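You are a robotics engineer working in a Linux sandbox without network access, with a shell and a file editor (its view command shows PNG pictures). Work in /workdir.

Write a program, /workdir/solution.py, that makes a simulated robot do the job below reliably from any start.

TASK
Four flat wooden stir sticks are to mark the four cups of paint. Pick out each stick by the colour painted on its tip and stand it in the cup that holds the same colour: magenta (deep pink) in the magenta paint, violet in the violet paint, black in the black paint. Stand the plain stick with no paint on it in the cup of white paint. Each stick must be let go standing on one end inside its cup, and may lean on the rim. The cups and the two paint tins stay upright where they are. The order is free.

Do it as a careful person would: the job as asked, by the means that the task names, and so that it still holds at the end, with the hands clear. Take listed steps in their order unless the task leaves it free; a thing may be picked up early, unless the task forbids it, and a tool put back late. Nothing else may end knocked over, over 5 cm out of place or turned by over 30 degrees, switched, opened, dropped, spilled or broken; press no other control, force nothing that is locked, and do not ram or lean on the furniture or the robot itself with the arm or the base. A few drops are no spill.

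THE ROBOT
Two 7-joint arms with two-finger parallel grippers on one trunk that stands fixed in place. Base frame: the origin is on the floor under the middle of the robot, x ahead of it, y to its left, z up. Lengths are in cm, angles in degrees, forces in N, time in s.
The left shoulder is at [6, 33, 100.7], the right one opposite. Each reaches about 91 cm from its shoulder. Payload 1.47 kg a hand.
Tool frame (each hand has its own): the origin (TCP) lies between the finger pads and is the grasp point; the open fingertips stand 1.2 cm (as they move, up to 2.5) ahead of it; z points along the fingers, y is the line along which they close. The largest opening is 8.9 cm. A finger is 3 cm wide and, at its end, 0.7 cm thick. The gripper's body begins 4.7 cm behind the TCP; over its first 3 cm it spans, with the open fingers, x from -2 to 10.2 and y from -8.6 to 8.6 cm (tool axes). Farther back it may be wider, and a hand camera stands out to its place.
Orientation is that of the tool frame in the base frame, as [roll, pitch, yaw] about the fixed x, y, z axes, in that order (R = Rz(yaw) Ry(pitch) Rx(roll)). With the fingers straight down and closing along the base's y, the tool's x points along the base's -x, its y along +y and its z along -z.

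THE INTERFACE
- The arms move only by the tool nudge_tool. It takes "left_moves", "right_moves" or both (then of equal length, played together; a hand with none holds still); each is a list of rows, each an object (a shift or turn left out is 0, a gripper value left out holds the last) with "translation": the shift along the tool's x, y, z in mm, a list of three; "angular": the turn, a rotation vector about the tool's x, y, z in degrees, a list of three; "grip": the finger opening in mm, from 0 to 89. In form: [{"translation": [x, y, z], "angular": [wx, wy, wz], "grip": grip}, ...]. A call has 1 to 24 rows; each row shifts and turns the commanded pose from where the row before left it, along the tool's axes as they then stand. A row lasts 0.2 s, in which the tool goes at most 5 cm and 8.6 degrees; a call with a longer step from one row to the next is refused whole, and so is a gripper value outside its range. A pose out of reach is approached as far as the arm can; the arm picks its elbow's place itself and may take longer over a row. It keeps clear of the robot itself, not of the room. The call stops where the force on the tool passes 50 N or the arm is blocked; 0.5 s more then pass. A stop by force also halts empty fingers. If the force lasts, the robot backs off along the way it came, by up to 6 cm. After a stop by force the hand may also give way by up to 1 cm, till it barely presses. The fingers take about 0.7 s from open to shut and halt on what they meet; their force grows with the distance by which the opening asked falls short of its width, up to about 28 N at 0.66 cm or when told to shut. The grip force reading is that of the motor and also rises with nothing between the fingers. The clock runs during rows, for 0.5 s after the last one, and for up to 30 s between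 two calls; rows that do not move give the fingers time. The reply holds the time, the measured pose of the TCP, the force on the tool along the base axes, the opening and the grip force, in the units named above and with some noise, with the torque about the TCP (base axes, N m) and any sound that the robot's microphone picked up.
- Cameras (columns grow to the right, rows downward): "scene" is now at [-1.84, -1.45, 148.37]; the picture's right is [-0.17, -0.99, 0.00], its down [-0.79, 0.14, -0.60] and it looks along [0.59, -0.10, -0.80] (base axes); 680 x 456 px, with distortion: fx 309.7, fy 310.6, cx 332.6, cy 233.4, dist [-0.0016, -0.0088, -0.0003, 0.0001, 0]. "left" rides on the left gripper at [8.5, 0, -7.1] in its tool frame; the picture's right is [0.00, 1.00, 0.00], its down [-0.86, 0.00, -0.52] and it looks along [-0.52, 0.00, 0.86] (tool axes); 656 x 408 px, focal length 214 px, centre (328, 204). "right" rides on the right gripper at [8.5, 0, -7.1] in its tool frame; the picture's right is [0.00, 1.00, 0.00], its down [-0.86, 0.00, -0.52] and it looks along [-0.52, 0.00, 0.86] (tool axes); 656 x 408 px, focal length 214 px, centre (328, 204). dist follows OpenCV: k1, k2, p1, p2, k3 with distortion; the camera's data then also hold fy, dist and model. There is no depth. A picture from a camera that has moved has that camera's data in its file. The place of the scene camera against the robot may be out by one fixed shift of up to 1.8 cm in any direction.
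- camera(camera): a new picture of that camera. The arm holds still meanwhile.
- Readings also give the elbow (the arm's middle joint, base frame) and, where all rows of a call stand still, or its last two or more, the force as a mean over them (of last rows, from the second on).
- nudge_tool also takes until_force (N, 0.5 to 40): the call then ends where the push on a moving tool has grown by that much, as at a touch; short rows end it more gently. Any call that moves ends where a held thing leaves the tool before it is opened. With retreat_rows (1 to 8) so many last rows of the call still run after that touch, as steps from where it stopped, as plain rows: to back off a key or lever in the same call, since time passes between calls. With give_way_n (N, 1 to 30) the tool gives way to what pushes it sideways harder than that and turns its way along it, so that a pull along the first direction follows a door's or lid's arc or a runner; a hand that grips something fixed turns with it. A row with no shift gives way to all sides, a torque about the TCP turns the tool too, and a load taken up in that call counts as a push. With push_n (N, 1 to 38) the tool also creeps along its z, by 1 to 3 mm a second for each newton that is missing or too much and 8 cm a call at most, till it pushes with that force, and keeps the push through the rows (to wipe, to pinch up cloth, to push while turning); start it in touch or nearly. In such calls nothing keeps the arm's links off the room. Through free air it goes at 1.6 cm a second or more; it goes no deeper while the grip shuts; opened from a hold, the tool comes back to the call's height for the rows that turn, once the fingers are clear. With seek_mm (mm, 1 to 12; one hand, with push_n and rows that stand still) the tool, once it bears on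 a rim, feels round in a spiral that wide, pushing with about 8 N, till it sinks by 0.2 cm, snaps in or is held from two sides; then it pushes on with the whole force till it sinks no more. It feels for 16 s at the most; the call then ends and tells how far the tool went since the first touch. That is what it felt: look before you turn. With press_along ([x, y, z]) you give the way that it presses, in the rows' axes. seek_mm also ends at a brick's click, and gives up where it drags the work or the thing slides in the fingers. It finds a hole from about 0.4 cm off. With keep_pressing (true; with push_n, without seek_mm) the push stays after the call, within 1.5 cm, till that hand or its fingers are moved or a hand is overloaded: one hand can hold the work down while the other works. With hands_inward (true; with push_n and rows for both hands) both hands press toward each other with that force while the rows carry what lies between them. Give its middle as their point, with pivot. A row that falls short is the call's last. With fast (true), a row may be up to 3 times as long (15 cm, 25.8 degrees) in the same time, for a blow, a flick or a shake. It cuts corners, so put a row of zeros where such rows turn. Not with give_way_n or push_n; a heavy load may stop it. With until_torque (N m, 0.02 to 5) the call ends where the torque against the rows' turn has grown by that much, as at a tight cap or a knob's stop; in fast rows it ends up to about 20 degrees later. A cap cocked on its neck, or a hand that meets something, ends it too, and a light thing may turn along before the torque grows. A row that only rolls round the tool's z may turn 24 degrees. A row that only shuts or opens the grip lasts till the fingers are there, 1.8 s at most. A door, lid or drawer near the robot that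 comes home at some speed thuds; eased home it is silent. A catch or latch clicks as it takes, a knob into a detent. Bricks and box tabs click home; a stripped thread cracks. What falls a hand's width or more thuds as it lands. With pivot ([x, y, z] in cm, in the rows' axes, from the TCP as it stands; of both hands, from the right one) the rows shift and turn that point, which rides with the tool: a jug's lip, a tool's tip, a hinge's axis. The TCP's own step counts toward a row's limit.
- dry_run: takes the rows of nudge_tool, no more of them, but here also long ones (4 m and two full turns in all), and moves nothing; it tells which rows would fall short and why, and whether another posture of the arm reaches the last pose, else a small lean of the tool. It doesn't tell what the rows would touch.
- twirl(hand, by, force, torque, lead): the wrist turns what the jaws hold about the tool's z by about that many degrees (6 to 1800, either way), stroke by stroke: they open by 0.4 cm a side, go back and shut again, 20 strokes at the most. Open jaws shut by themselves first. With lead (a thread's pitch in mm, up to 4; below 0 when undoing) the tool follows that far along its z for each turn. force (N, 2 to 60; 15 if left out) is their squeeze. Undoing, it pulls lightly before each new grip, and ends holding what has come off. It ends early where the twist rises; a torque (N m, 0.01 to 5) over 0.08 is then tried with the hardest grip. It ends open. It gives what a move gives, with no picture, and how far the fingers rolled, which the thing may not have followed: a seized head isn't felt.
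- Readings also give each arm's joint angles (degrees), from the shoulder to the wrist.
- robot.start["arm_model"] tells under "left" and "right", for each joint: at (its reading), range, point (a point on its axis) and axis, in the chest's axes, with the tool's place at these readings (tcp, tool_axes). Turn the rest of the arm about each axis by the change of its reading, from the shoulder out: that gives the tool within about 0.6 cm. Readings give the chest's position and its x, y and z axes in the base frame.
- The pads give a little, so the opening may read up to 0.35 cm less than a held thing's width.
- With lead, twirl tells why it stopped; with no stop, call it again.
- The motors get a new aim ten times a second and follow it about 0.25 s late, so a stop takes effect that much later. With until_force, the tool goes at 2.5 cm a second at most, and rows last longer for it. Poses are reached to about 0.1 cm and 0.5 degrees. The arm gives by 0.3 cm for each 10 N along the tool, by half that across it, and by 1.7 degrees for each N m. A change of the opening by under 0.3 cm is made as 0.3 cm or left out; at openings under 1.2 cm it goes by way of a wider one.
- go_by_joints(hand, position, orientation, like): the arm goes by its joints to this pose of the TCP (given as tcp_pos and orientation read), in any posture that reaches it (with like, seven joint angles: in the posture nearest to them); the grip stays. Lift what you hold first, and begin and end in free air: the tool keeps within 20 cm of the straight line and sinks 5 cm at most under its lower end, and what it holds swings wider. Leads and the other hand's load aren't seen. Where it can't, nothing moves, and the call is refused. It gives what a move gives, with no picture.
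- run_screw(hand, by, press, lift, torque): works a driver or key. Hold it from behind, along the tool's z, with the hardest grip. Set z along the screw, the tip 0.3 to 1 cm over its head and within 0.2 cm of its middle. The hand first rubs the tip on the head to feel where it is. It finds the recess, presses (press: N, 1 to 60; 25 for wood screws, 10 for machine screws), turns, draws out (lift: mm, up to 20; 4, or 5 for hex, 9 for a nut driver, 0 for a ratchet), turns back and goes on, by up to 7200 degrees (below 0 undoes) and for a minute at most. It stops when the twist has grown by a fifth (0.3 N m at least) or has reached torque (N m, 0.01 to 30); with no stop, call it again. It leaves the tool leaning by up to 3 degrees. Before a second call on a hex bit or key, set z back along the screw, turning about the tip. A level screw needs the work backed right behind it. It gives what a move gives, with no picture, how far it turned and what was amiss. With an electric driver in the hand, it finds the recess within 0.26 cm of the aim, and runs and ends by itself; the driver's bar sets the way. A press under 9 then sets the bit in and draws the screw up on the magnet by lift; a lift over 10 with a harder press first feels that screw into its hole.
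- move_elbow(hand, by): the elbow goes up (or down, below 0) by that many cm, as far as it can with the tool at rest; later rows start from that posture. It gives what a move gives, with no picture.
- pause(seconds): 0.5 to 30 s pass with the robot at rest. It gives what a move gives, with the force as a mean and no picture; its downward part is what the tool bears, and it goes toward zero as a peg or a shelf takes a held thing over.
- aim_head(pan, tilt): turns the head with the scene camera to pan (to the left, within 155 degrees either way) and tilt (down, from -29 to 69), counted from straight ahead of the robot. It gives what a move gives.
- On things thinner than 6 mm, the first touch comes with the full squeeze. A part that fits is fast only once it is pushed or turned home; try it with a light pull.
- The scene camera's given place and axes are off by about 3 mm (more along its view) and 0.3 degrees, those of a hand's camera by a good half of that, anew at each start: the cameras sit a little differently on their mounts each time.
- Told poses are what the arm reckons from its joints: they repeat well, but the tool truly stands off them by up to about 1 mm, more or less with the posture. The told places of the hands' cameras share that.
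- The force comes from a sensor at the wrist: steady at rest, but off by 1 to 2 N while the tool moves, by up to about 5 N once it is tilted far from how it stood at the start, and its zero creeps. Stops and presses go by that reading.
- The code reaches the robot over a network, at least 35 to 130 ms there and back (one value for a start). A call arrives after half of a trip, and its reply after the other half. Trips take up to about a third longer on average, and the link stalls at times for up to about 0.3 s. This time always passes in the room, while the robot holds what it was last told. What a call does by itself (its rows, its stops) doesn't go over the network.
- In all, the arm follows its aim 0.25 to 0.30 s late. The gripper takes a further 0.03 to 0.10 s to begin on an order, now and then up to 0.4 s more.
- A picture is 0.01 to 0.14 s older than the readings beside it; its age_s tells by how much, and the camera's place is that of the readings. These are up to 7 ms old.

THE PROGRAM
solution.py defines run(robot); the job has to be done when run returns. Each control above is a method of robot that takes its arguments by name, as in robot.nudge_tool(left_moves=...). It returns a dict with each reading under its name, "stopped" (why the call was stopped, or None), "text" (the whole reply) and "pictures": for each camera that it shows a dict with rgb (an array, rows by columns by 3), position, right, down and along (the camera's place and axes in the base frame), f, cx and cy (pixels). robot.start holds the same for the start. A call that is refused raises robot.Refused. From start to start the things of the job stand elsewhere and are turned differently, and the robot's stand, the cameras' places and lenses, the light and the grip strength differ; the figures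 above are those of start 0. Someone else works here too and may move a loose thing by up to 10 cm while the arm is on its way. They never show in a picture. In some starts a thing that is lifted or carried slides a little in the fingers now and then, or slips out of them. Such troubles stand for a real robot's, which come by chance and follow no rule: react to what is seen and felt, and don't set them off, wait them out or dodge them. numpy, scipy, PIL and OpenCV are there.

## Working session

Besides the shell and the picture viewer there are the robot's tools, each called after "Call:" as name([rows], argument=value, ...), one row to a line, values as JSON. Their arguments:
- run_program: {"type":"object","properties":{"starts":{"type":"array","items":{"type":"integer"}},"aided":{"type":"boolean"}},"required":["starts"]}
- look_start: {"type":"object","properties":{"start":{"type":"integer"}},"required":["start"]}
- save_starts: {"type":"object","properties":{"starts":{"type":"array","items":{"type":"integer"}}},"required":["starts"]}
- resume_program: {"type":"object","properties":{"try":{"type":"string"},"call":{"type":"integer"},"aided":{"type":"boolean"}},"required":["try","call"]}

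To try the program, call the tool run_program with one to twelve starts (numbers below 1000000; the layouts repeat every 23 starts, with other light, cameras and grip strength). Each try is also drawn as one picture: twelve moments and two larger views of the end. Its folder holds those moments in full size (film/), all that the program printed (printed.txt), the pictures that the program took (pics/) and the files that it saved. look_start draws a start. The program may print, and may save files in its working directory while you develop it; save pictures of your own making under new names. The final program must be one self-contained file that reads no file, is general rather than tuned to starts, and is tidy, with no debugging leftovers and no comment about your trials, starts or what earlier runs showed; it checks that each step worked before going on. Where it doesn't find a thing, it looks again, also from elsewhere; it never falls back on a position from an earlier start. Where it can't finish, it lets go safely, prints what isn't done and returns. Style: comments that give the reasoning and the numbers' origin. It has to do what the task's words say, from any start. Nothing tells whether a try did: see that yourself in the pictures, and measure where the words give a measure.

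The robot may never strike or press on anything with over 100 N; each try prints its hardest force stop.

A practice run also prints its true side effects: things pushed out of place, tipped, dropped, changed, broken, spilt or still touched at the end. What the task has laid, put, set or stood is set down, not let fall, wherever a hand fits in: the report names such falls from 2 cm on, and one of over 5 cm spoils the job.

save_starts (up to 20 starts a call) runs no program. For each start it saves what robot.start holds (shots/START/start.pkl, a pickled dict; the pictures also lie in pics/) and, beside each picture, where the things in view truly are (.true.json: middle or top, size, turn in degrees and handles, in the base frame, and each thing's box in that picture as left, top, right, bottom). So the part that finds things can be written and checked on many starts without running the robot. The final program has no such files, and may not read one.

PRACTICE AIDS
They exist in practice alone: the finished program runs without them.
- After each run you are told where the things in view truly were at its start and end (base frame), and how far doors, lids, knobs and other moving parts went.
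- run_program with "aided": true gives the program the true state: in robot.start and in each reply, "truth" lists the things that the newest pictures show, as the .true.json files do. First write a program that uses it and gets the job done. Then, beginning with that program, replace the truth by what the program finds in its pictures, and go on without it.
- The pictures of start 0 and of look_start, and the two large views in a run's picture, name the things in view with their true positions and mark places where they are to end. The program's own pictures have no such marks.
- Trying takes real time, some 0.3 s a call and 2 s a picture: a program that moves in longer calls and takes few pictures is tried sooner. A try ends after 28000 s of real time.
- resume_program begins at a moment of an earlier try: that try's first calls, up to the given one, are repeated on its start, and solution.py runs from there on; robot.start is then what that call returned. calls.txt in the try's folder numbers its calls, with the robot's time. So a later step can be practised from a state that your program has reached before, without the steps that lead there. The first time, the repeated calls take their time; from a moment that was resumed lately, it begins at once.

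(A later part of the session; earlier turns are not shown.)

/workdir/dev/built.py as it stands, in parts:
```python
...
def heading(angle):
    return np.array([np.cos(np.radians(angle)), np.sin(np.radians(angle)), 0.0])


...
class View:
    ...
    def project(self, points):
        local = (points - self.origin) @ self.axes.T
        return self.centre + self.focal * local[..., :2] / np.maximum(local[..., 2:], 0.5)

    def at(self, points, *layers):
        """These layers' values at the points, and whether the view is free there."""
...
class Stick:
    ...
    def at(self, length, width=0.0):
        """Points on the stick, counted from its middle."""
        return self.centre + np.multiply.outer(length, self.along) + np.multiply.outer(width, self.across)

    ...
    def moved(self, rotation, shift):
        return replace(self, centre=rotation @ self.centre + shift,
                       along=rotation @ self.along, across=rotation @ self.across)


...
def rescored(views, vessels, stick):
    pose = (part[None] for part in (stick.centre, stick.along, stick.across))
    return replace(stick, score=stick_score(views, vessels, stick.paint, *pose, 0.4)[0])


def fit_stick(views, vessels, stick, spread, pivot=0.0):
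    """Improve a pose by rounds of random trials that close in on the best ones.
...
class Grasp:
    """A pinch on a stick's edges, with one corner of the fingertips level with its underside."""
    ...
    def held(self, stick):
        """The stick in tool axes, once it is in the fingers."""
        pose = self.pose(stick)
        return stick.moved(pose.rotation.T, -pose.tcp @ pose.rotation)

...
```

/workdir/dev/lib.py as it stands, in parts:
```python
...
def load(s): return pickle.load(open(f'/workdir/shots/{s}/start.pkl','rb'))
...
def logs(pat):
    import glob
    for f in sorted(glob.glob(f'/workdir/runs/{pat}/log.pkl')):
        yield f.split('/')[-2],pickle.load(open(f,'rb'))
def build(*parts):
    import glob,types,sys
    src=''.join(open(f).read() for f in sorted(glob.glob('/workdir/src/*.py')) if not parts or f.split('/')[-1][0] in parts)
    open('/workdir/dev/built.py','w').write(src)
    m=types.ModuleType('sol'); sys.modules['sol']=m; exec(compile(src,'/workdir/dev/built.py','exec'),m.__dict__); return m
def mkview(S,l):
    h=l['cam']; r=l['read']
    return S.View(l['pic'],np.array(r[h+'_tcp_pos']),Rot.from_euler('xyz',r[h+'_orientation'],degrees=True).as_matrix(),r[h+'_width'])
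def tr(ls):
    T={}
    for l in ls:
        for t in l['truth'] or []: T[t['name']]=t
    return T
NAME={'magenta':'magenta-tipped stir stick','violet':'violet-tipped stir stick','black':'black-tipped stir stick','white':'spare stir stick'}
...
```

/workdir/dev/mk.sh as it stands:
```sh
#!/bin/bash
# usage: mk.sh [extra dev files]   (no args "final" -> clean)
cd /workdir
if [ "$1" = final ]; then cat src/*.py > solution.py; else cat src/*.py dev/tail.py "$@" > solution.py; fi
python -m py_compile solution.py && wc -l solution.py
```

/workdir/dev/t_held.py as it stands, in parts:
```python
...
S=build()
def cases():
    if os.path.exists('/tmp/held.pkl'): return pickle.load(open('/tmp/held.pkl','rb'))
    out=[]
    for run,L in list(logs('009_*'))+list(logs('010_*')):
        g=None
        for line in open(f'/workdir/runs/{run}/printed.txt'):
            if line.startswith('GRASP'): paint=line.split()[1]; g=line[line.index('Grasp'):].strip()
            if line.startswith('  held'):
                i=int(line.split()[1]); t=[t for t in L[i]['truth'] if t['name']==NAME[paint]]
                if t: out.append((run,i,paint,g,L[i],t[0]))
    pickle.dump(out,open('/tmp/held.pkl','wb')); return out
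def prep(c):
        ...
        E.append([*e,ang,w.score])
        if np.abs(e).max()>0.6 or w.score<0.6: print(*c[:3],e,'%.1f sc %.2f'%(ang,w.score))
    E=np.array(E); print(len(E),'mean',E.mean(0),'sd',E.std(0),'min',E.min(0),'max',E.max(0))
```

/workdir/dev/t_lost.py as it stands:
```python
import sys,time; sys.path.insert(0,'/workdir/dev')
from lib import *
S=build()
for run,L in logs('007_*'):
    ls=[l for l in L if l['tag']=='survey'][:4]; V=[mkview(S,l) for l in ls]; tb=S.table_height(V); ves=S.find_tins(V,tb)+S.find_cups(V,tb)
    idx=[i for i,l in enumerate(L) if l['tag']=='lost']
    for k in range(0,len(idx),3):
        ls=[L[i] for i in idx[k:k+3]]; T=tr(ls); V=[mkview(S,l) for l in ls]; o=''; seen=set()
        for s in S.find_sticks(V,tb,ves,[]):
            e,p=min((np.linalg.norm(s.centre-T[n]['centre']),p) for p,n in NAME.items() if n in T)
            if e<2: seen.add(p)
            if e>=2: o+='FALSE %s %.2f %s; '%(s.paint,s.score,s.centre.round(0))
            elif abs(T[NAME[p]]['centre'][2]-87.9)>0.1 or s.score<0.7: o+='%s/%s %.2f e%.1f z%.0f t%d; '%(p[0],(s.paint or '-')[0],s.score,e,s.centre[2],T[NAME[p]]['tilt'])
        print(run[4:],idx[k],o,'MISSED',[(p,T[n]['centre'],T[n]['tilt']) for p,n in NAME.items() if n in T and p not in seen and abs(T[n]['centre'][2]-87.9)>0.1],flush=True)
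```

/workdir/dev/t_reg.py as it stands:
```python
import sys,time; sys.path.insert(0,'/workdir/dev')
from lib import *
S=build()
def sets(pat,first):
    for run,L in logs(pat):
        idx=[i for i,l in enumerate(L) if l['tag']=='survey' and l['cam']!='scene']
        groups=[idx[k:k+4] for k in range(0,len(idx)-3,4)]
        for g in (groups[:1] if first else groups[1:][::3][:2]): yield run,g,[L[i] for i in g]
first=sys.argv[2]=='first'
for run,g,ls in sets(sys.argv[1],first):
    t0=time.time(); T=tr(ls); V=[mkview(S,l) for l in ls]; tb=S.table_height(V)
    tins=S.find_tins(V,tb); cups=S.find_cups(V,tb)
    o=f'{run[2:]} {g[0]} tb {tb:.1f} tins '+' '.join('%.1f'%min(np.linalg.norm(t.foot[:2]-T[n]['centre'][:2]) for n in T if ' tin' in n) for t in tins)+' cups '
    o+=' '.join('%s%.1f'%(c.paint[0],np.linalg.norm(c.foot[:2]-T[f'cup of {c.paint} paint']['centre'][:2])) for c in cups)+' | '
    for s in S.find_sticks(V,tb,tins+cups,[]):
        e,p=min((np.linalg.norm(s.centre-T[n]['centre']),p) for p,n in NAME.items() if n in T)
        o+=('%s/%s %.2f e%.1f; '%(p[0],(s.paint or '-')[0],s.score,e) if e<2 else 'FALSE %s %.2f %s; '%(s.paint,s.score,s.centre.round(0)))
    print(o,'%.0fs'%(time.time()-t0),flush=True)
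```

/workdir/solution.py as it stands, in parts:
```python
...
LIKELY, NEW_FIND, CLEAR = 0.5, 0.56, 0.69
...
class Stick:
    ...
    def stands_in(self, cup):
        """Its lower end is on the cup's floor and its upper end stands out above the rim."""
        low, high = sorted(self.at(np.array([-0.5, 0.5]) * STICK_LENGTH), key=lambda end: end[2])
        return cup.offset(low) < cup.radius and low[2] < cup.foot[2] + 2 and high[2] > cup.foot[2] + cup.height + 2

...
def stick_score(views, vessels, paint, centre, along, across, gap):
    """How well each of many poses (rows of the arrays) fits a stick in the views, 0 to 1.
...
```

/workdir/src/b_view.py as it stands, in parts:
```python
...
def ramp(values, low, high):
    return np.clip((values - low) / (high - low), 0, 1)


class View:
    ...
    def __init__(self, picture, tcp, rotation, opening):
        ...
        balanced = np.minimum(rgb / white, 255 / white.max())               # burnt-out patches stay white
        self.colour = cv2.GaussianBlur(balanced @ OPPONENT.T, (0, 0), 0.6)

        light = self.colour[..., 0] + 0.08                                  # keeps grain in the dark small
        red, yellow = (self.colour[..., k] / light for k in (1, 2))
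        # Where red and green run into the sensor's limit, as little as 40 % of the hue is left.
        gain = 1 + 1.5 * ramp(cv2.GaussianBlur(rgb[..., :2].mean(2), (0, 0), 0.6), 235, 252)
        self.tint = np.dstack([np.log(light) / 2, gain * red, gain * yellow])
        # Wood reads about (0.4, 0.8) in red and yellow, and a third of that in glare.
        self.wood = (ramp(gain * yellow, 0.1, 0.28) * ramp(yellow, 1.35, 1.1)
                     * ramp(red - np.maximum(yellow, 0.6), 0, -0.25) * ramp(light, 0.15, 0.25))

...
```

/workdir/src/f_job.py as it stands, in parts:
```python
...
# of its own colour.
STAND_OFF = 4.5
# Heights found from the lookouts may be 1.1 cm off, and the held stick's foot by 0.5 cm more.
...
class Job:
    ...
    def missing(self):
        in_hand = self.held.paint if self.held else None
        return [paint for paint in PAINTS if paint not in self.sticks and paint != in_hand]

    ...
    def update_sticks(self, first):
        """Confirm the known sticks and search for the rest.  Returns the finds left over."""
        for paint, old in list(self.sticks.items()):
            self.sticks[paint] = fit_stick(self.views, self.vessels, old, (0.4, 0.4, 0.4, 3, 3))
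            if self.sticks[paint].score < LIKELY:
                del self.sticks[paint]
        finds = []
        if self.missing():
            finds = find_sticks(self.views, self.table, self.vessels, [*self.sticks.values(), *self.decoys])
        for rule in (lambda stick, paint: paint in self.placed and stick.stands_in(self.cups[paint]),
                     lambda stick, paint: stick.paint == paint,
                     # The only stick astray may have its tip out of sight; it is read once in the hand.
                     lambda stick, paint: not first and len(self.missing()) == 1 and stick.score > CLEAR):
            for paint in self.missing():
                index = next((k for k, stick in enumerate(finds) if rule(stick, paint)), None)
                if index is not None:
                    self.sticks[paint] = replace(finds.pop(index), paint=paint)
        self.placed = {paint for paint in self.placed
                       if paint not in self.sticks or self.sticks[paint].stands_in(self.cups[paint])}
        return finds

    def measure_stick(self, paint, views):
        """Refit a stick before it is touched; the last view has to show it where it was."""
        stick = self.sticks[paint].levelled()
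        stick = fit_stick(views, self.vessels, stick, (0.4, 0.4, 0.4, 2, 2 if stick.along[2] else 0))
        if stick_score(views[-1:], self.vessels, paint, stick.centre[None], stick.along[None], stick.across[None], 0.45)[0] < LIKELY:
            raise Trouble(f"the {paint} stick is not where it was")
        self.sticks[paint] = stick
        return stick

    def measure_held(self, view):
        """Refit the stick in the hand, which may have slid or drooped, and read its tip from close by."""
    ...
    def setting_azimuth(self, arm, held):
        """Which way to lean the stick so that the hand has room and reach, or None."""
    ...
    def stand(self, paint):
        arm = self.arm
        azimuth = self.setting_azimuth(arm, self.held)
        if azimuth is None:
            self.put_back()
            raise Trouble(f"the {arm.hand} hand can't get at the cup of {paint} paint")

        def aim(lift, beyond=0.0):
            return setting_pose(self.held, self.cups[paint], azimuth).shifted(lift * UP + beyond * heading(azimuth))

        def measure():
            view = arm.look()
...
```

```bash
cd /workdir && grep -v '^$' runs/016_start76/printed.txt | sed -n 6,48p | cut -c1-210; cat dev/show.py; python - <<'EOF'
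import sys; sys.path.insert(0,'/workdir/dev')
from lib import *
for run,L in logs('016_start76'):
    for i in range(17,28):
        l=L[i]; t=tr([l]).get(NAME['black']); r=l['read']
        print(i,l['tag'],l['cam'],r['t'],r['left_tcp_pos'],r['left_orientation'],r['left_width'],r['left_grasp_force'],t and (t['centre'],t['yaw'],t['tilt']))
EOF
```

```text
FAULT swapped black magenta
  azimuth left 0
GRASP black left Grasp(end=-1, slant=46, inset=1.8, deep=True, opening=3.3)
  stick 4 black sc 0.77 c [51.42 23.21 88.21] yaw 0.4 rise 0.0  ERR [-0.58  3.81  0.31] true yaw 0.0 tilt 0
  stick 5 black sc 0.89 c [51.62 23.18 87.58] yaw -0.0 rise 0.0  ERR [-0.38  3.78 -0.32] true yaw 0.0 tilt 0
  azimuth left 0
   ! measure_held the stick in the hand is the one for the magenta paint pic 6
   ! stand the stick in the hand is the one for the magenta paint pic 6
Looking again: the stick in the hand is the one for the magenta paint.
SURVEY 10 table 76.2 tins [ 50.  -49.8] [52. 21.] cups ('violet', array([ 46. , -25.2]), 2.5) ('magenta', array([41. ,  8.6]), 3.0) ('black', array([44.4, -5.2]), 3.5) ('white', array([ 49.8, -35.6]), 5.0) plac
     violet sc 0.83 c [ 49.55 -48.47  88.12] yaw -0.1 rise -0.0  ERR [-0.15  0.13  0.22] true yaw 0.0 tilt 0
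     white sc 0.82 c [ 49.9  -52.46  88.18] yaw 179.8 rise 0.3  ERR [-0.1   0.14  0.28] true yaw 0.0 tilt 0
     black sc 0.77 c [51.88 18.96 88.32] yaw 1.2 rise -0.8  ERR [-0.12 -0.44  0.42] true yaw 0.0 tilt 0
  azimuth left 0
  held 11 tool [5.58 0.15 6.84] slant 42.3 magenta sc 0.90 c [42.87  8.41 97.73] yaw -0.2 rise -60.9  ERR [-0.23 -0.19 -0.17] true yaw 0.0 tilt 61
  cup 11 magenta [40.6   8.2  76.15] ERR [-0.4 -0.3]
  held 12 tool [5.56 0.13 6.86] slant 42.0 magenta sc 0.92 c [42.67  8.31 91.5 ] yaw 0.3 rise -58.1  ERR [-0.23 -0.19 -0.2 ] true yaw 0.0 tilt 58
  cup 12 magenta [40.6   8.3  76.15] ERR [-0.4 -0.2]
  cup 13 magenta [40.7   8.1  76.15] ERR [-0.3 -0.4]
   t=94.4 left move step 0.05 touch 1.0->True at [34.08  8.25 90.17] err [0.12 0.02 1.22] az 0 pitch 99 q=[ 18  -8  20 136  10  60  32] el=[5.92, 31.11, 130.41] F=[-0.5, -0.1, 0.1] w=1.8
   t=97.8 left move step 0.05 touch 1.0->True at [34.1   8.24 90.13] err [0.14 0.01 1.18] az 0 pitch 99 q=[ 18  -8  20 136  10  60  32] el=[6.01, 31.09, 130.39] F=[-0.5, 0.0, 0.1] w=1.8
  cup 14 magenta [40.8   8.3  76.15] ERR [-0.2 -0.2]
STOOD 16 magenta sc 0.77 c [38.23  8.23 82.3 ] yaw -0.8 rise -51.3  ERR [-0.37 -0.17 -0.1 ] true yaw -2.0 tilt 52
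  azimuth left 0
GRASP black left Grasp(end=-1, slant=46, inset=1.8, deep=True, opening=3.3)
  stick 17 black sc 0.75 c [51.82 19.07 88.21] yaw 0.3 rise 0.0  ERR [-0.18 -0.33  0.31] true yaw 0.0 tilt 0
  stick 18 black sc 0.85 c [51.88 19.16 87.5 ] yaw -0.1 rise 0.0  ERR [-0.12 -0.24 -0.4 ] true yaw 0.0 tilt 0
  azimuth left 0
   ! measure_held the stick in the hand can't be made out pic 19
   ! stand the stick in the hand can't be made out pic 19
Looking again: the stick in the hand can't be made out.
SURVEY 23 table 76.2 tins [51.8 21.6] [ 50.  -50.2] cups ('violet', array([ 46.2, -25.2]), 2.5) ('magenta', array([41. ,  8.4]), 3.0) ('black', array([44.4, -5.2]), 3.5) ('white', array([ 49.8, -35.6]), 5.0) pl
     violet sc 0.87 c [ 49.72 -48.47  88.11] yaw -0.2 rise -0.5  ERR [0.02 0.13 0.21] true yaw 0.0 tilt 0
     white sc 0.87 c [ 49.93 -52.54  88.12] yaw -179.5 rise -0.2  ERR [-0.07  0.06  0.22] true yaw 0.0 tilt 0
     magenta sc 0.75 c [38.45  8.41 82.64] yaw -2.3 rise -51.8  ERR [-0.15  0.01  0.24] true yaw -2.0 tilt 52
  azimuth left 0
   ! move stopped in row 3 (left hand): the held thing left the tool; the commanded pose is now the measured one pic 23
   ! stand stopped in row 3 (left hand): the held thing left the tool; the commanded pose is now the measured one pic 23
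Looking again: stopped in row 3 (left hand): the held thing left the tool; the commanded pose is now the measured one.
SURVEY 39 table 76.2 tins [51.8 21.6] [ 50.  -50.2] cups ('violet', array([ 46.2, -25. ]), 2.5) ('magenta', array([41. ,  8.6]), 3.0) ('black', array([44.4, -5.2]), 3.5) ('white', array([ 49.8, -35.6]), 5.0) pl
     violet sc 0.85 c [ 49.65 -48.48  88.08] yaw 0.6 rise 0.2  ERR [-0.05  0.12  0.18] true yaw 0.0 tilt 0
     white sc 0.86 c [ 49.95 -52.53  88.07] yaw -179.8 rise -0.2  ERR [-0.05  0.07  0.17] true yaw 0.0 tilt 0
     magenta sc 0.76 c [38.46  8.39 82.74] yaw -2.1 rise -51.2  ERR [-0.14 -0.01  0.34] true yaw -2.0 tilt 52
import pickle,cv2,numpy as np,sys
run=sys.argv[1]; idx=eval(sys.argv[2]); cols=int(sys.argv[3]); sc=float(sys.argv[4]) if len(sys.argv)>4 else 1
L=pickle.load(open(f'/workdir/runs/{run}/log.pkl','rb'))
ims=[]
for i in idx:
    l=L[i]; im=np.zeros((456 if any(L[j]['cam']=='scene' for j in idx) else 408,680,3),np.uint8); r=l['pic']['rgb'][:,:,::-1]; im[:r.shape[0],:r.shape[1]]=r
    im=cv2.resize(im,None,fx=sc,fy=sc,interpolation=cv2.INTER_AREA)
    cv2.putText(im,f"{i} {l['cam']} {l['tag']}",(2,14),0,0.5,(0,255,255),1); ims.append(im)
while len(ims)%cols: ims.append(np.zeros_like(ims[0]))
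cv2.imwrite('/workdir/dev/m1.png',np.vstack([np.hstack(ims[k:k+cols]) for k in range(0,len(ims),cols)]))
print(' '.join(f"{i}:{l['cam'][0]}-{l['tag']}" for i,l in enumerate(L)))
17 pick left 111.7 [43.4, 18.72, 105.55] [-179.7, -43.9, 1.3] 3.31 0.0 ([52.0, 19.4, 87.9], 0.0, 0)
18 pick left 118.2 [43.43, 19.09, 91.77] [179.6, -44.1, 0.6] 3.31 0.0 ([52.0, 19.4, 87.9], 0.0, 0)
19 measure left 130.1 [42.57, -5.27, 105.78] [179.8, 13.2, 0.1] 1.8 28.6 ([46.7, -5.3, 98.2], 0.0, 62)
20 survey left 137.8 [44.03, 15.19, 112.09] [179.8, -21.6, -0.2] 1.8 28.2 ([51.6, 15.2, 108.0], 0.0, 30)
21 survey left 139.8 [43.84, 38.99, 112.05] [-179.7, -22.3, 0.3] 1.8 27.5 ([51.5, 39.1, 108.0], 1.0, 29)
22 survey right 142.9 [43.86, 38.97, 112.03] [-179.7, -22.2, 0.3] 1.8 27.9 ([51.5, 39.1, 107.9], 1.0, 29)
23 survey right 145.2 [43.86, 38.98, 112.03] [-179.7, -22.2, 0.3] 1.8 28.6 ([51.5, 39.1, 107.9], 1.0, 29)
24 survey left 157.4 [59.94, 11.12, 108.94] [179.9, -22.0, 0.1] 8.87 0.1 ([9.6, 23.1, 4.1], 48.0, 147)
25 survey left 159.4 [60.04, 34.91, 109.07] [179.9, -22.0, -0.1] 8.87 0.0 ([9.6, 23.1, 4.0], 48.0, 147)
26 survey right 161.7 [60.03, 34.98, 109.07] [-179.9, -22.0, 0.0] 8.87 0.1 ([9.6, 23.2, 4.0], 48.0, 147)
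27 survey right 164.0 [60.04, 34.98, 109.07] [-180.0, -22.0, 0.0] 8.87 0.0 ([9.6, 23.3, 4.0], 48.0, 147)
```

```bash
cd /workdir && cat > /tmp/x.py <<'EOF'
import sys; sys.path.insert(0,'/workdir/dev')
from t_held import *
for run,L in logs('016_start76'):
    ims=[]
    for i in (19,20):
        t=tr([L[i]])[NAME['black']]
        J,v,R,tcp,tip,down=prep((run,i,'black','Grasp(end=-1, slant=46, inset=1.8, deep=True, opening=3.3)',L[i],t))
        prior=J.held.moved(R,tcp); true=S.Stick(np.array(t['centre']),down,prior.across,'black')
        print(true.moved(R.T,-tcp@R),J.held)
        pinch=(np.array([0,0,S.FINGER_TIP])-J.held.centre)@J.held.along
        fits=[S.fit_stick([v],[],prior,sp,pinch) for sp in ((0.5,0.1,0.15,1,3),(1.5,0.15,0.5,2,12))]
        print([f.score for f in fits],S.rescored([v],[],true).score,S.fit_stick([v],[],true,(0.3,0.2,0.2,1,2)).score)
        im=cv2.resize(L[i]['pic']['rgb'],None,fx=2,fy=2,interpolation=cv2.INTER_CUBIC)
        for w,col in ((true,(0,255,0)),(fits[1],(255,0,0))):
            P=np.array([w.at(a,b) for a,b in ((-7.5,-.9),(7.5,-.9),(7.5,.9),(-7.5,.9))])
            cv2.polylines(im,[np.round((v.project(P)+0.5)*2).astype(np.int32)],True,col,1)
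        ims.append(im[:620,500:820]); ims.append(cv2.resize(np.dstack([np.uint8(255*v.wood)]*3),None,fx=2,fy=2)[:620,500:820])
    cv2.imwrite('/workdir/dev/m1.png',np.hstack(ims)[...,::-1])
EOF
python /tmp/x.py; sed -n 78,102p runs/016_start76/calls.txt | tr '\n' ';'
```

```text
Stick(centre=array([5.75, 0.01, 6.44]), along=array([ 0.66, -0.  ,  0.75]), across=array([ 0., -1., -0.]), paint='black', score=0.0) Stick(centre=array([5.67, 0.  , 6.36]), along=array([0.72, 0.  , 0.69]), across=array([ 0., -1.,  0.]), paint='black', score=0.0)
[np.float64(0.47473842576931924), np.float64(0.48620460893980044)] 0.5846484243505289 0.4757132623756181
Stick(centre=array([ 5.53, -0.06,  6.59]), along=array([ 0.62, -0.01,  0.78]), across=array([-0., -1., -0.]), paint='black', score=0.0) Stick(centre=array([5.67, 0.  , 6.36]), along=array([0.72, 0.  , 0.69]), across=array([ 0., -1.,  0.]), paint='black', score=0.0)
[np.float64(0.8582005830503929), np.float64(0.8576967951249814)] 0.5429510032577758 0.8564451404480219
78 137.8 s nudge_tool;79 137.8 s camera;80 139.8 s nudge_tool;81 139.9 s camera;82 142.9 s nudge_tool;83 142.9 s camera;84 145.2 s nudge_tool;85 145.2 s camera;86 148.6 s dry_run;87 149.7 s nudge_tool;88 150.4 s nudge_tool;89 152.2 s nudge_tool;90 153.0 s go_by_joints;91 154.4 s nudge_tool;92 157.4 s nudge_tool;93 157.4 s camera;94 159.4 s nudge_tool;95 159.5 s camera;96 161.7 s nudge_tool;97 161.8 s camera;98 164.0 s nudge_tool;99 164.0 s camera;100 176.9 s nudge_tool;101 176.9 s camera;102 179.7 s nudge_tool;
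```

View /workdir/dev/m1.png

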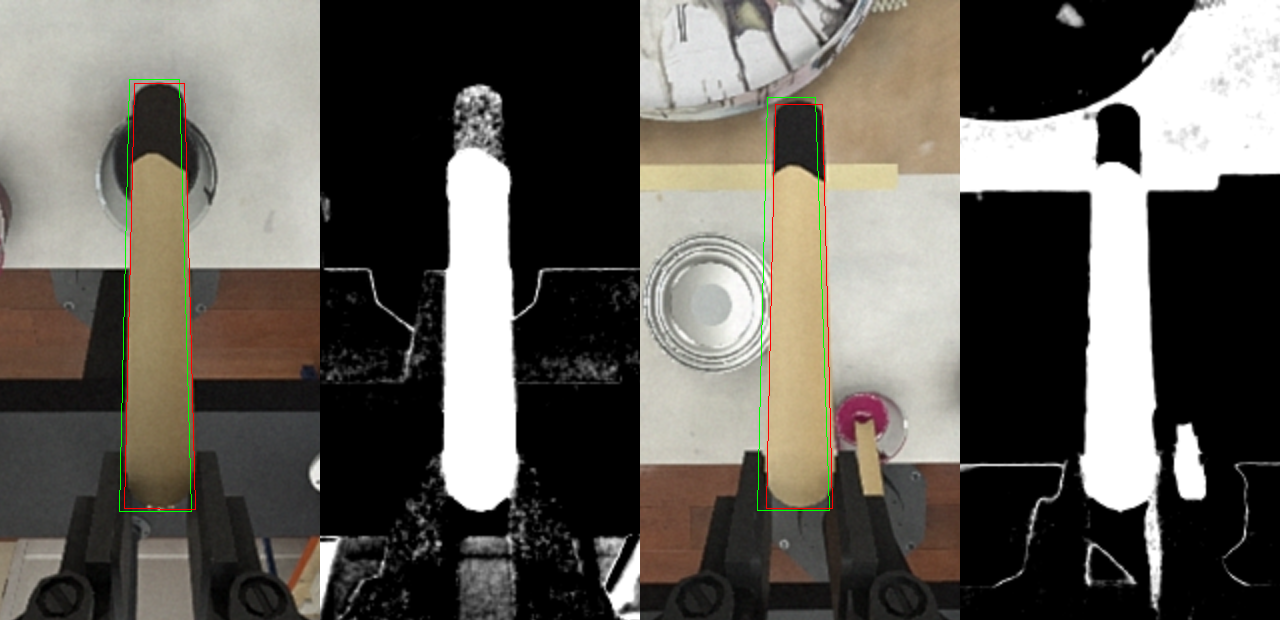

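```bash
cd /workdir && grep -v '^$' runs/011_start11/printed.txt | cut -c1-190 | head -60; grep -B3 "left the tool" runs/010_start2/printed.txt | head -5 | cut -c1-170; grep -c "left the tool" runs/0*/printed.txt | grep -v ':0'
```

```text
@ 0 [48.42 22.03 88.93] 1.8 27.4 [-0.4, 1.2, 1.1] [57.0, 22.1, 87.9] 0.0 0
@ 1 [48.43 22.01 89.36] 1.8 28.1 [-0.9, 1.1, 1.0] [57.0, 22.1, 88.3] 0.0 0
@ 2 [48.39 22.01 89.99] 1.8 27.9 [-0.4, 1.0, 0.6] [57.0, 22.1, 89.0] 0.0 0
@ 3 [48.39 22.04 90.43] 1.8 0.0 [-0.6, 0.9, 0.9] [56.9, 22.1, 87.9] 0.0 0
   ! move stopped in row 2 (left hand): the held thing left the tool; the commanded pose is now the measured one pic 3
@ stopped in row 2 (left hand): the held thing left the tool; the commanded pose is now the measured one
@ 4 [48.45 22.01 90.91] 0.0 21.0 [-0.8, 0.8, 1.1] [56.9, 22.1, 87.9] 0.0 0
@ 5 [48.42 22.07 91.44] 0.0 20.8 [-0.5, 1.1, 1.0] [56.9, 22.1, 87.9] 0.0 0
@ 6 [48.36 21.97 91.94] 0.0 21.0 [-0.4, 0.8, 0.7] [56.9, 22.1, 87.9] 0.0 0
@ 7 [48.49 21.99 92.39] 0.0 20.8 [-0.8, 0.9, 1.0] [56.9, 22.1, 87.9] 0.0 0
@ 8 [48.38 22.1  92.95] 0.0 20.4 [-0.5, 0.9, 0.8] [56.9, 22.1, 87.9] 0.0 0
@ 9 [48.46 22.04 93.44] 0.0 20.6 [-0.9, 0.7, 0.7] [56.9, 22.1, 87.9] 0.0 0
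@ 10 [48.4  21.95 93.91] 0.0 20.5 [-0.6, 0.9, 0.9] [56.9, 22.1, 87.9] 0.0 0
@ 11 [48.45 22.08 94.44] 0.0 20.5 [-0.8, 0.7, 0.8] [56.9, 22.1, 87.9] 0.0 0
GRASP black left Grasp(end=-1, slant=46, inset=1.8, deep=True, opening=3.3)
  stick 4 black sc 0.85 c [51.76 37.47 87.95] yaw 0.2 rise 0.0  ERR [-0.14 -0.03  0.05] true yaw 0.0 tilt 0
  stick 5 black sc 0.86 c [51.81 37.45 87.94] yaw 0.1 rise 0.0  ERR [-0.09 -0.05  0.04] true yaw 0.0 tilt 0
   ! move stopped in row 6 (left hand): the held thing left the tool; the commanded pose is now the measured one pic 5
Looking again: stopped in row 6 (left hand): the held thing left the tool; the commanded pose is now the measured one.
runs/005_start25/printed.txt:1
runs/007_start10/printed.txt:2
runs/007_start7/printed.txt:1
runs/007_start8/printed.txt:2
runs/007_start9/printed.txt:2
runs/008_start1/printed.txt:5
runs/010_start11/printed.txt:8
runs/010_start2/printed.txt:2
runs/011_start11/printed.txt:2
runs/013_start4/printed.txt:1
runs/015_start71/printed.txt:2
runs/015_start72/printed.txt:3
runs/016_start76/printed.txt:3
```

```bash
cd /workdir && cat > dev/t_held4.py <<'EOF'
import sys; sys.path.insert(0,'/workdir/dev')
from t_held import *
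def cases4():
    if os.path.exists('/tmp/held4.pkl'): return pickle.load(open('/tmp/held4.pkl','rb'))
    out=[]
    for pat in ('009_*','010_*','014_*','015_*','016_*'):
      for run,L in logs(pat):
        for line in open(f'/workdir/runs/{run}/printed.txt'):
            if line.startswith('GRASP'): paint=line.split()[1]; g=line[line.index('Grasp'):].strip()
            if line.startswith('  held') or "measure_held the stick in the hand can't" in line:
                i=int(line.split()[1] if line.startswith('  held') else line.split()[-1])
                if line.startswith('  held'): paint=re.search(r'slant [-\d.]+ (\w+)',line)[1]
                t=[t for t in L[i]['truth'] if t['name']==NAME[paint]]
                if t and t[0]['centre'][2]>85 and t[0]['tilt']<90: out.append((run,i,paint,g,L[i],t[0]))
    pickle.dump(out,open('/tmp/held4.pkl','wb')); return out
E=[]
for c in cases4():
    J,v,R,tcp,tip,down=prep(c); J.sticks={}; J.placed=set()
    try: J.measure_held(v)
    except S.Trouble as e: print('TROUBLE',c[:3],e); continue
    w=J.held.moved(R,tcp); d=w.along*np.sign(-w.along[2]); e=w.centre+7.5*d-tip
    ang=np.degrees(np.arcsin(-d[2]))-c[5]['tilt']
    E.append([*e,ang,w.score])
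    if np.abs(e).max()>0.7 or w.score<0.68: print(*c[:3],e,'%.1f sc %.2f'%(ang,w.score))
E=np.array(E); print(len(E),'mean',E.mean(0),'sd',E.std(0),'min',E.min(0),'max',E.max(0))
EOF
python dev/t_held4.py > /tmp/h_old.txt; cat /tmp/h_old.txt
python - <<'EOF'
def sub(f,a,b,n=1):
    s=open(f).read(); assert s.count(a)==n,(f,a,s.count(a)); open(f,'w').write(s.replace(a,b))
sub('src/b_view.py','''        # Wood reads about (0.4, 0.8) in red and yellow, and a third of that in glare.
        self.wood = (ramp(gain * yellow, 0.1, 0.28) * ramp(yellow, 1.35, 1.1)
''','''        # Wood reads about (0.4, 0.8) in red and yellow.  Only glare takes it down to a third
        # of that, whereas black paint in warm light is as yellow as that third.
        least = 0.3 - 0.2 * ramp(light, 0.5, 0.8)
        self.wood = (ramp(gain * yellow - least, 0, 0.18) * ramp(yellow, 1.35, 1.1)
''')
EOF
echo NEW; python dev/t_held4.py
```

```text
010_start7 6 black [ 0.11 -0.23  0.22] -0.8 sc 0.66
010_start7 39 black [-0.15 -0.15 -0.15] 0.4 sc 0.67
014_start49 7 black [-0.07 -0.06  0.09] 0.4 sc 0.67
014_start54 6 violet [ 1.09 -0.2   0.85] -3.3 sc 0.76
015_start69 38 black [ 1.58 -0.16  0.64] -5.6 sc 0.76
015_start69 39 black [ 0.21 -0.2   0.28] -0.4 sc 0.59
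015_start72 67 black [ 0.41 -0.11  0.25] -1.3 sc 0.67
TROUBLE ('016_start76', 19, 'black') the stick in the hand can't be made out
341 mean [ 0.06 -0.   -0.03 -0.13  0.86] sd [0.21 0.18 0.22 0.81 0.05] min [-0.58 -0.51 -0.61 -5.62  0.59] max [1.58 0.49 0.85 2.84 0.91]
NEW
014_start54 6 violet [ 1.08 -0.2   0.86] -3.2 sc 0.76
015_start69 38 black [ 1.22 -0.07  0.55] -4.7 sc 0.74
342 mean [ 0.06  0.   -0.04 -0.11  0.87] sd [0.2  0.18 0.22 0.78 0.03] min [-0.59 -0.51 -0.62 -4.7   0.71] max [1.22 0.49 0.86 2.84 0.92]
```

```bash
cd /workdir && sed -i 's/^STAND_OFF = 4.5/STAND_OFF = 6.0/' src/f_job.py && (python dev/t_reg.py '014*' first > /tmp/r1.txt 2>&1 &  sleep 3; python dev/t_reg.py '01[056]*' first > /tmp/r2.txt 2>&1; wait); cat /tmp/r1.txt /tmp/r2.txt | sed -E 's/ tins.*\|//; s/ e0\.[0-9]//g' | cut -c1-130; python dev/t_lost.py | cut -c1-200
```

```text
4_start46 0 tb 76.2 m/m 0.88; b/b 0.83; w/w 0.82; v/v 0.82;  8s
4_start47 0 tb 75.8 m/m 0.88; b/b 0.82; v/v 0.80; w/w 0.78;  9s
4_start48 0 tb 76.2 m/m 0.87; b/b 0.84; v/v 0.84; w/w 0.82; FALSE None 0.59 [ 79. -44.  76.];  10s
4_start49 0 tb 76.0 v/v 0.89; w/w 0.88; m/m 0.88; b/b 0.85;  9s
4_start50 0 tb 75.8 v/v 0.83; b/b 0.82; m/m 0.81; w/w 0.78; FALSE None 0.64 [ 79. -49.  76.];  10s
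4_start51 0 tb 75.8 m/m 0.90; b/b 0.85; v/v 0.83; w/w 0.81;  10s
4_start52 0 tb 76.2 m/m 0.85; v/v 0.84; b/b 0.82; w/w 0.82;  10s
4_start53 0 tb 75.3 b/b 0.82; v/v 0.80; w/w 0.79; m/m 0.78;  10s
4_start54 0 tb 76.8 v/v 0.87; w/w 0.86; b/b 0.79; m/m 0.71;  10s
4_start55 0 tb 75.3 m/m 0.86; v/v 0.86; b/b 0.84; w/w 0.82;  8s
4_start56 0 tb 76.2 v/v 0.87; m/m 0.87; w/w 0.85; b/b 0.84;  8s
4_start57 0 tb 76.0 v/v 0.84; m/m 0.83; b/b 0.83; w/w 0.82;  10s
0_start1 0 tb 75.5 m/m 0.88; b/b 0.84; v/v 0.81; w/w 0.79;  9s
0_start10 0 tb 75.8 v/v 0.87; w/w 0.86; m/m 0.85; b/b 0.83;  9s
0_start11 0 tb 76.3 m/m 0.88; b/b 0.85; v/v 0.84; w/w 0.83; FALSE None 0.62 [ 79. -49.  77.];  10s
0_start2 0 tb 76.0 m/m 0.86; b/b 0.84; v/v 0.84; w/w 0.81; FALSE None 0.60 [ 79. -44.  76.];  10s
0_start25 0 tb 76.0 m/m 0.88; b/b 0.84; v/v 0.82; w/w 0.77;  10s
0_start3 0 tb 76.0 m/m 0.89; v/v 0.87; w/w 0.87; b/b 0.86;  9s
0_start4 0 tb 76.2 m/m 0.87; b/b 0.84; v/v 0.82; w/w 0.80; FALSE None 0.57 [ 79. -49.  76.];  10s
0_start5 0 tb 76.2 m/m 0.88; v/v 0.83; b/b 0.82; w/w 0.80;  9s
0_start6 0 tb 76.0 v/v 0.84; m/m 0.83; b/b 0.82; w/w 0.80;  10s
0_start7 0 tb 76.0 m/m 0.89; b/b 0.85; v/v 0.81; w/w 0.78;  10s
0_start8 0 tb 76.0 m/m 0.86; v/v 0.84; b/b 0.84; w/w 0.78; FALSE None 0.59 [ 79. -44.  76.];  9s
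0_start9 0 tb 75.5 m/m 0.86; v/v 0.84; b/b 0.83; w/w 0.82;  8s
5_start69 0 tb 76.5 v/v 0.84; m/m 0.83; w/w 0.83; b/b 0.79;  8s
5_start70 0 tb 76.2 m/m 0.87; w/w 0.80; b/b 0.79; v/v 0.72;  10s
5_start71 0 tb 75.5 m/m 0.87; v/v 0.84; b/b 0.84; w/w 0.80; FALSE None 0.57 [ 78. -44.  76.];  10s
5_start72 0 tb 76.2 m/m 0.87; w/w 0.84; b/b 0.83; v/v 0.69;  9s
5_start73 0 tb 76.0 w/w 0.90; v/v 0.89; m/m 0.86; b/b 0.84;  10s
5_start74 0 tb 75.8 m/m 0.87; b/b 0.82; v/v 0.82; w/w 0.78;  9s
6_start75 0 tb 75.8 m/m 0.89; v/v 0.86; b/b 0.86; w/w 0.85;  10s
6_start76 0 tb 76.2 w/w 0.86; v/v 0.86; b/b 0.78; m/m 0.72;  10s
6_start77 0 tb 75.5 m/m 0.88; b/b 0.85; v/v 0.83; w/w 0.80; FALSE None 0.58 [ 79. -44.  75.];  9s
6_start78 0 tb 76.3 v/v 0.86; w/w 0.83; b/b 0.73; m/m 0.68;  10s
start10 4 b/- 0.73 e0.5 z83 t44; w/w 0.68 e0.4 z88 t0;  MISSED []
start10 7 b/- 0.72 e0.7 z83 t44;  MISSED []
start10 13 v/v 0.83 e0.4 z76 t180; b/- 0.74 e0.7 z82 t44;  MISSED []
start10 19 v/v 0.85 e0.4 z76 t180; b/b 0.73 e0.8 z83 t44; b/- 0.67 e0.7 z82 t44;  MISSED []
start7 4 b/b 0.81 e0.2 z76 t180;  MISSED []
start7 10 b/b 0.79 e0.3 z76 t180; m/m 0.68 e0.6 z83 t52;  MISSED []
start7 13 v/v 0.77 e0.5 z76 t0; FALSE white 0.76 [48.  9. 76.]; m/m 0.65 e0.8 z82 t52; FALSE None 0.61 [ 74. -54.  76.];  MISSED [('black', [50.9, 8.8, 76.1], 180)]
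start7 16 b/b 0.82 e0.6 z76 t180; v/v 0.79 e0.3 z76 t0; FALSE None 0.68 [45. 11. 82.]; FALSE None 0.62 [ 74. -54.  76.];  MISSED [('magenta', [43.4, 8.9, 82.4], 52), ('white', [60.6, -34.9, 78.6], 155
start8 4 b/b 0.68 e0.3 z76 t180; FALSE white 0.67 [53. 18. 78.];  MISSED []
start8 7 m/m 0.78 e0.1 z76 t180; FALSE None 0.66 [54. 18. 78.]; FALSE white 0.65 [54. 17. 80.];  MISSED [('black', [54.4, 15.4, 76.1], 180)]
start8 10 v/v 0.85 e0.3 z76 t0; m/m 0.85 e0.6 z76 t180; b/b 0.84 e0.4 z76 t180; FALSE None 0.58 [ 79. -44.  76.];  MISSED []
start8 16 v/v 0.87 e0.3 z76 t0; b/b 0.76 e0.5 z76 t180;  MISSED [('magenta', [48.7, 20.6, 76.1], 180)]
start9 4 b/b 0.77 e0.4 z76 t180;  MISSED []
start9 10 b/b 0.73 e0.3 z76 t180; m/- 0.71 e0.2 z82 t52;  MISSED []
start9 13 v/v 0.82 e0.4 z76 t0; b/b 0.82 e0.6 z76 t180; m/m 0.67 e1.1 z82 t52; m/m 0.63 e1.2 z82 t52;  MISSED []
start9 19 v/v 0.82 e0.5 z76 t0; b/b 0.80 e0.7 z76 t180; FALSE white 0.65 [57.  4. 84.];  MISSED [('magenta', [57.0, 6.6, 82.3], 52)]
```

```bash
cd /workdir && python - <<'EOF'
def sub(f,a,b,n=1):
    s=open(f).read(); assert s.count(a)==n,(f,a,s.count(a)); open(f,'w').write(s.replace(a,b))
F='src/f_job.py'
s=open(F).read()
a=s.index('        for rule in (lambda'); b=s.index('        self.placed = {paint for paint in self.placed')
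s=s[:a]+'''        # A tip that is under paint or out of sight can't be read.  Such a stick is named by its
        # cup, or as the only one astray; its tip is read once it is in the hand.
        for paint in self.missing():
            for index, stick in enumerate(finds):
                if stick.paint == paint or (paint in self.cups and stick.stands_in(self.cups[paint])):
                    self.sticks[paint] = replace(finds.pop(index), paint=paint)
                    break
        astray = self.missing()
        if not first and len(astray) == 1 and finds and finds[0].score > CLEAR:
            self.sticks[astray[0]] = replace(finds.pop(0), paint=astray[0])
'''+s[b:]
open(F,'w').write(s)
sub(F,'''        azimuth = self.setting_azimuth(arm, self.held)
        if azimuth is None:''','''        azimuth = self.setting_azimuth(arm, self.held) if paint in self.cups else None
        if azimuth is None:''')
sub(F,'''        if stick_score(views[-1:], self.vessels, paint, stick.centre[None], stick.along[None], stick.across[None], 0.45)[0] < LIKELY:''',
'''        if rescored(views[-1:], self.vessels, stick).score < LIKELY:''')
EOF
dev/mk.sh final; awk 'length>120 {print FILENAME": "FNR": "length": "$0}' src/*.py; python -m pyflakes solution.py 2>&1 | head; sed -n 1,130p src/f_job.py
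```

```text
1047 solution.py
src/d_stick.py: 21: 125:         return np.vstack([self.at(np.linspace(-0.5, 0.5, 38) * STICK_LENGTH, side * STICK_WIDTH / 2) for side in (-1, 0, 1)])
src/d_stick.py: 184: 121:     return fit_stick(views, vessels, best_pose(views, vessels, centre[possible], along[possible]), (0.7, 0.5, 0.5, 4, 3))
src/e_arm.py: 68: 123:                              "angular": Rotation.from_matrix(rotation.T @ pose.rotation).as_rotvec(degrees=True).tolist()})
src/e_arm.py: 80: 124:             return "every row is in reach" in self.robot.dry_run(**{f"{self.hand}_moves": self.rows(poses, 15, 25)})["text"]
src/f_job.py: 120: 129:         near, far = (fit_stick([view], [], stick, spread, pinch) for spread in ((0.5, 0.1, 0.15, 1, 3), (1.5, 0.15, 0.5, 2, 12)))
src/f_job.py: 181: 122:                     stretch = max(np.linalg.norm(place - arm.shoulder) for place in (stick.centre, self.cups[paint].foot))
src/f_job.py: 293: 124:         ready = [paint for paint in self.sticks if paint in self.cups and paint not in self.placed and tries[paint] < TRIES]
python3.13: No module named pyflakes
# ---------------------------------------------------------------- the job

# The hands look down from this far out from the robot's middle, two places each; at that
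# height their pictures overlap and cover the whole area.
LOOKOUTS = {"left": (32.0, 8.0), "right": (-40.0, -15.0)}
LOOKOUT_X, LOOKOUT_Z, LOOKOUT_PITCH = 47.0, 112.0, 68.0
LOOKOUT_SHIFTS = ((0, 0, 0), (8, -7, -2), (-3, 7, 0), (13, 3, -3))     # to look again from elsewhere
# A held stick hangs up to 16 cm under the TCP, and tins and standing sticks are 12.2 cm tall.
CARRY = 29.5
# From this far beyond its place the camera sees the stick's tip beside the cup, not on paint
# of its own colour.
STAND_OFF = 6.0
# Heights found from the lookouts may be 1.1 cm off, and the held stick's foot by 0.5 cm more.
DOUBT = 1.6
TRIES = 6


class Job:
    def __init__(self, robot):
        self.robot = robot
        self.arms = [Arm(robot, "left"), Arm(robot, "right")]
        self.table, self.views = None, []
        self.tins, self.cups, self.sticks = [], {}, {}
        self.shifts = cycle(LOOKOUT_SHIFTS)
        self.decoys = []            # other things that look like a stick
        self.placed = set()         # paints whose stick was set down and seen to stand
        self.arm = None             # the arm at work
        self.held = None            # the stick in its hand, in tool axes
        self.source = None          # the pose in which it was picked up

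    @property
    def vessels(self):
        return [*self.tins, *self.cups.values()]

    def things_but(self, paint):
        return [*self.vessels, *(stick for name, stick in self.sticks.items() if name != paint)]

    def missing(self):
        in_hand = self.held.paint if self.held else None
        return [paint for paint in PAINTS if paint not in self.sticks and paint != in_hand]

    # ------------------------------------------------------------ looking

    def lookout(self, arm, index=0, shift=(0, 0, 0)):
        return Pose(np.array([LOOKOUT_X, LOOKOUTS[arm.hand][index], LOOKOUT_Z]) + shift, 0.0, LOOKOUT_PITCH)

    def survey(self):
        """Look over the table, each time from other places, until nothing is missing."""
        first = self.table is None
        if first:
            for arm in self.arms:
                arm.settle_at(self.lookout(arm))
        for _ in LOOKOUT_SHIFTS:
            self.views, shift = [], next(self.shifts)
            for arm in self.arms:
                for index in (1, 0):
                    arm.move(self.lookout(arm, index, shift))
                    self.views.append(arm.look())
            if first:
                self.table, self.tins, self.cups, self.sticks = table_height(self.views), [], {}, {}
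            self.update_vessels()
            spare = self.update_sticks(first)
            if len(self.tins) == 2 and len(self.cups) == len(PAINTS) and not self.missing():
                break
        if first:
            self.decoys = spare

    def update_vessels(self):
        tins = find_tins(self.views, self.table)
        if len(tins) >= len(self.tins):
            self.tins = tins
        # A cup that has stayed is the same cup, even if a stick now hides much of its paint.
        cups = find_cups(self.views, self.table)
        stayed = {paint: replace(old, foot=cup.foot) for cup in cups for paint, old in self.cups.items()
                  if old.offset(cup.foot) < 1.5}
        others = [cup for cup in cups if all(old.offset(cup.foot) > 6 for old in stayed.values())]
        # So is the only cup that has gone, if another one stands within the 10 cm it may be moved.
        gone = [old for paint, old in self.cups.items() if paint not in stayed]
        if len(gone) == 1:
            others = [replace(gone[0], foot=cup.foot) for cup in others if gone[0].offset(cup.foot) < 12] + others
        self.cups = {**self.cups, **{cup.paint: cup for cup in reversed(others)}, **stayed}

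    def update_sticks(self, first):
        """Confirm the known sticks and search for the rest.  Returns the finds left over."""
        for paint, old in list(self.sticks.items()):
            self.sticks[paint] = fit_stick(self.views, self.vessels, old, (0.4, 0.4, 0.4, 3, 3))
            if self.sticks[paint].score < LIKELY:
                del self.sticks[paint]
        finds = []
        if self.missing():
            finds = find_sticks(self.views, self.table, self.vessels, [*self.sticks.values(), *self.decoys])
        # A tip that is under paint or out of sight can't be read.  Such a stick is named by its
        # cup, or as the only one astray; its tip is read once it is in the hand.
        for paint in self.missing():
            for index, stick in enumerate(finds):
                if stick.paint == paint or (paint in self.cups and stick.stands_in(self.cups[paint])):
                    self.sticks[paint] = replace(finds.pop(index), paint=paint)
                    break
        astray = self.missing()
        if not first and len(astray) == 1 and finds and finds[0].score > CLEAR:
            self.sticks[astray[0]] = replace(finds.pop(0), paint=astray[0])
        self.placed = {paint for paint in self.placed
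                       if paint not in self.sticks or self.sticks[paint].stands_in(self.cups[paint])}
        return finds

    def measure_stick(self, paint, views):
        """Refit a stick before it is touched; the last view has to show it where it was."""
        stick = self.sticks[paint].levelled()
        stick = fit_stick(views, self.vessels, stick, (0.4, 0.4, 0.4, 2, 2 if stick.along[2] else 0))
        if rescored(views[-1:], self.vessels, stick).score < LIKELY:
            raise Trouble(f"the {paint} stick is not where it was")
        self.sticks[paint] = stick
        return stick

    def measure_held(self, view):
        """Refit the stick in the hand, which may have slid or drooped, and read its tip from close by."""
        arm = self.arm
        stick = self.held.moved(arm.rotation, arm.tcp)
        pinch = (np.array([0, 0, FINGER_TIP]) - self.held.centre) @ self.held.along
        near, far = (fit_stick([view], [], stick, spread, pinch) for spread in ((0.5, 0.1, 0.15, 1, 3), (1.5, 0.15, 0.5, 2, 12)))
        fit = far if far.score > near.score + 0.05 else near
        if fit.score < LIKELY:
            raise Trouble("the stick in the hand can't be made out")
        paint = named([view], [], fit).paint or stick.paint
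        self.held = replace(fit, paint=paint).moved(arm.rotation.T, -arm.tcp @ arm.rotation)
        if paint != stick.paint:
            self.sticks.pop(paint, None)
            self.placed.discard(paint)
            raise Trouble(f"the stick in the hand is the one for the {paint} paint")
```

```bash
cd /workdir && cat > dev/t_pick.py <<'EOF'
import sys; sys.path.insert(0,'/workdir/dev')
from lib import *
import re
S=build(); R=[]
for pat in ('010_*','014_*','016_*'):
  for run,L in logs(pat):
    for line in open(f'/workdir/runs/{run}/printed.txt'):
        m=re.match(r'  stick (\d+) (\w+) sc ([\d.]+) c \[([^]]*)\] yaw ([-\d.]+) rise 0.0',line)
        if m:
            i=int(m[1]); yaw=float(m[5]); s=S.Stick(np.array(m[4].split(),float),S.heading(yaw),S.heading(yaw+90),m[2]); v=mkview(S,L[i])
            sc=[S.stick_score([v],[],m[2],s.centre[None],s.along[None],s.across[None],g)[0] for g in (0.4,0.45)]
            R.append([*sc,L[i-1]['tag']=='pick'])
            if min(sc)<0.68: print(run,i,m[2],np.round(sc,2),'close' if R[-1][2] else 'above')
R=np.array(R); print(len(R),np.percentile(R[:,:2],[0,1,5,50],axis=0).T)
EOF
python dev/t_pick.py
```

```text
014_start54 12 black [0.68 0.73] above
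016_start76 17 black [0.53 0.6 ] above
016_start78 17 black [0.51 0.52] above
310 [[0.51 0.77 0.82 0.87]
 [0.52 0.82 0.83 0.88]]
```

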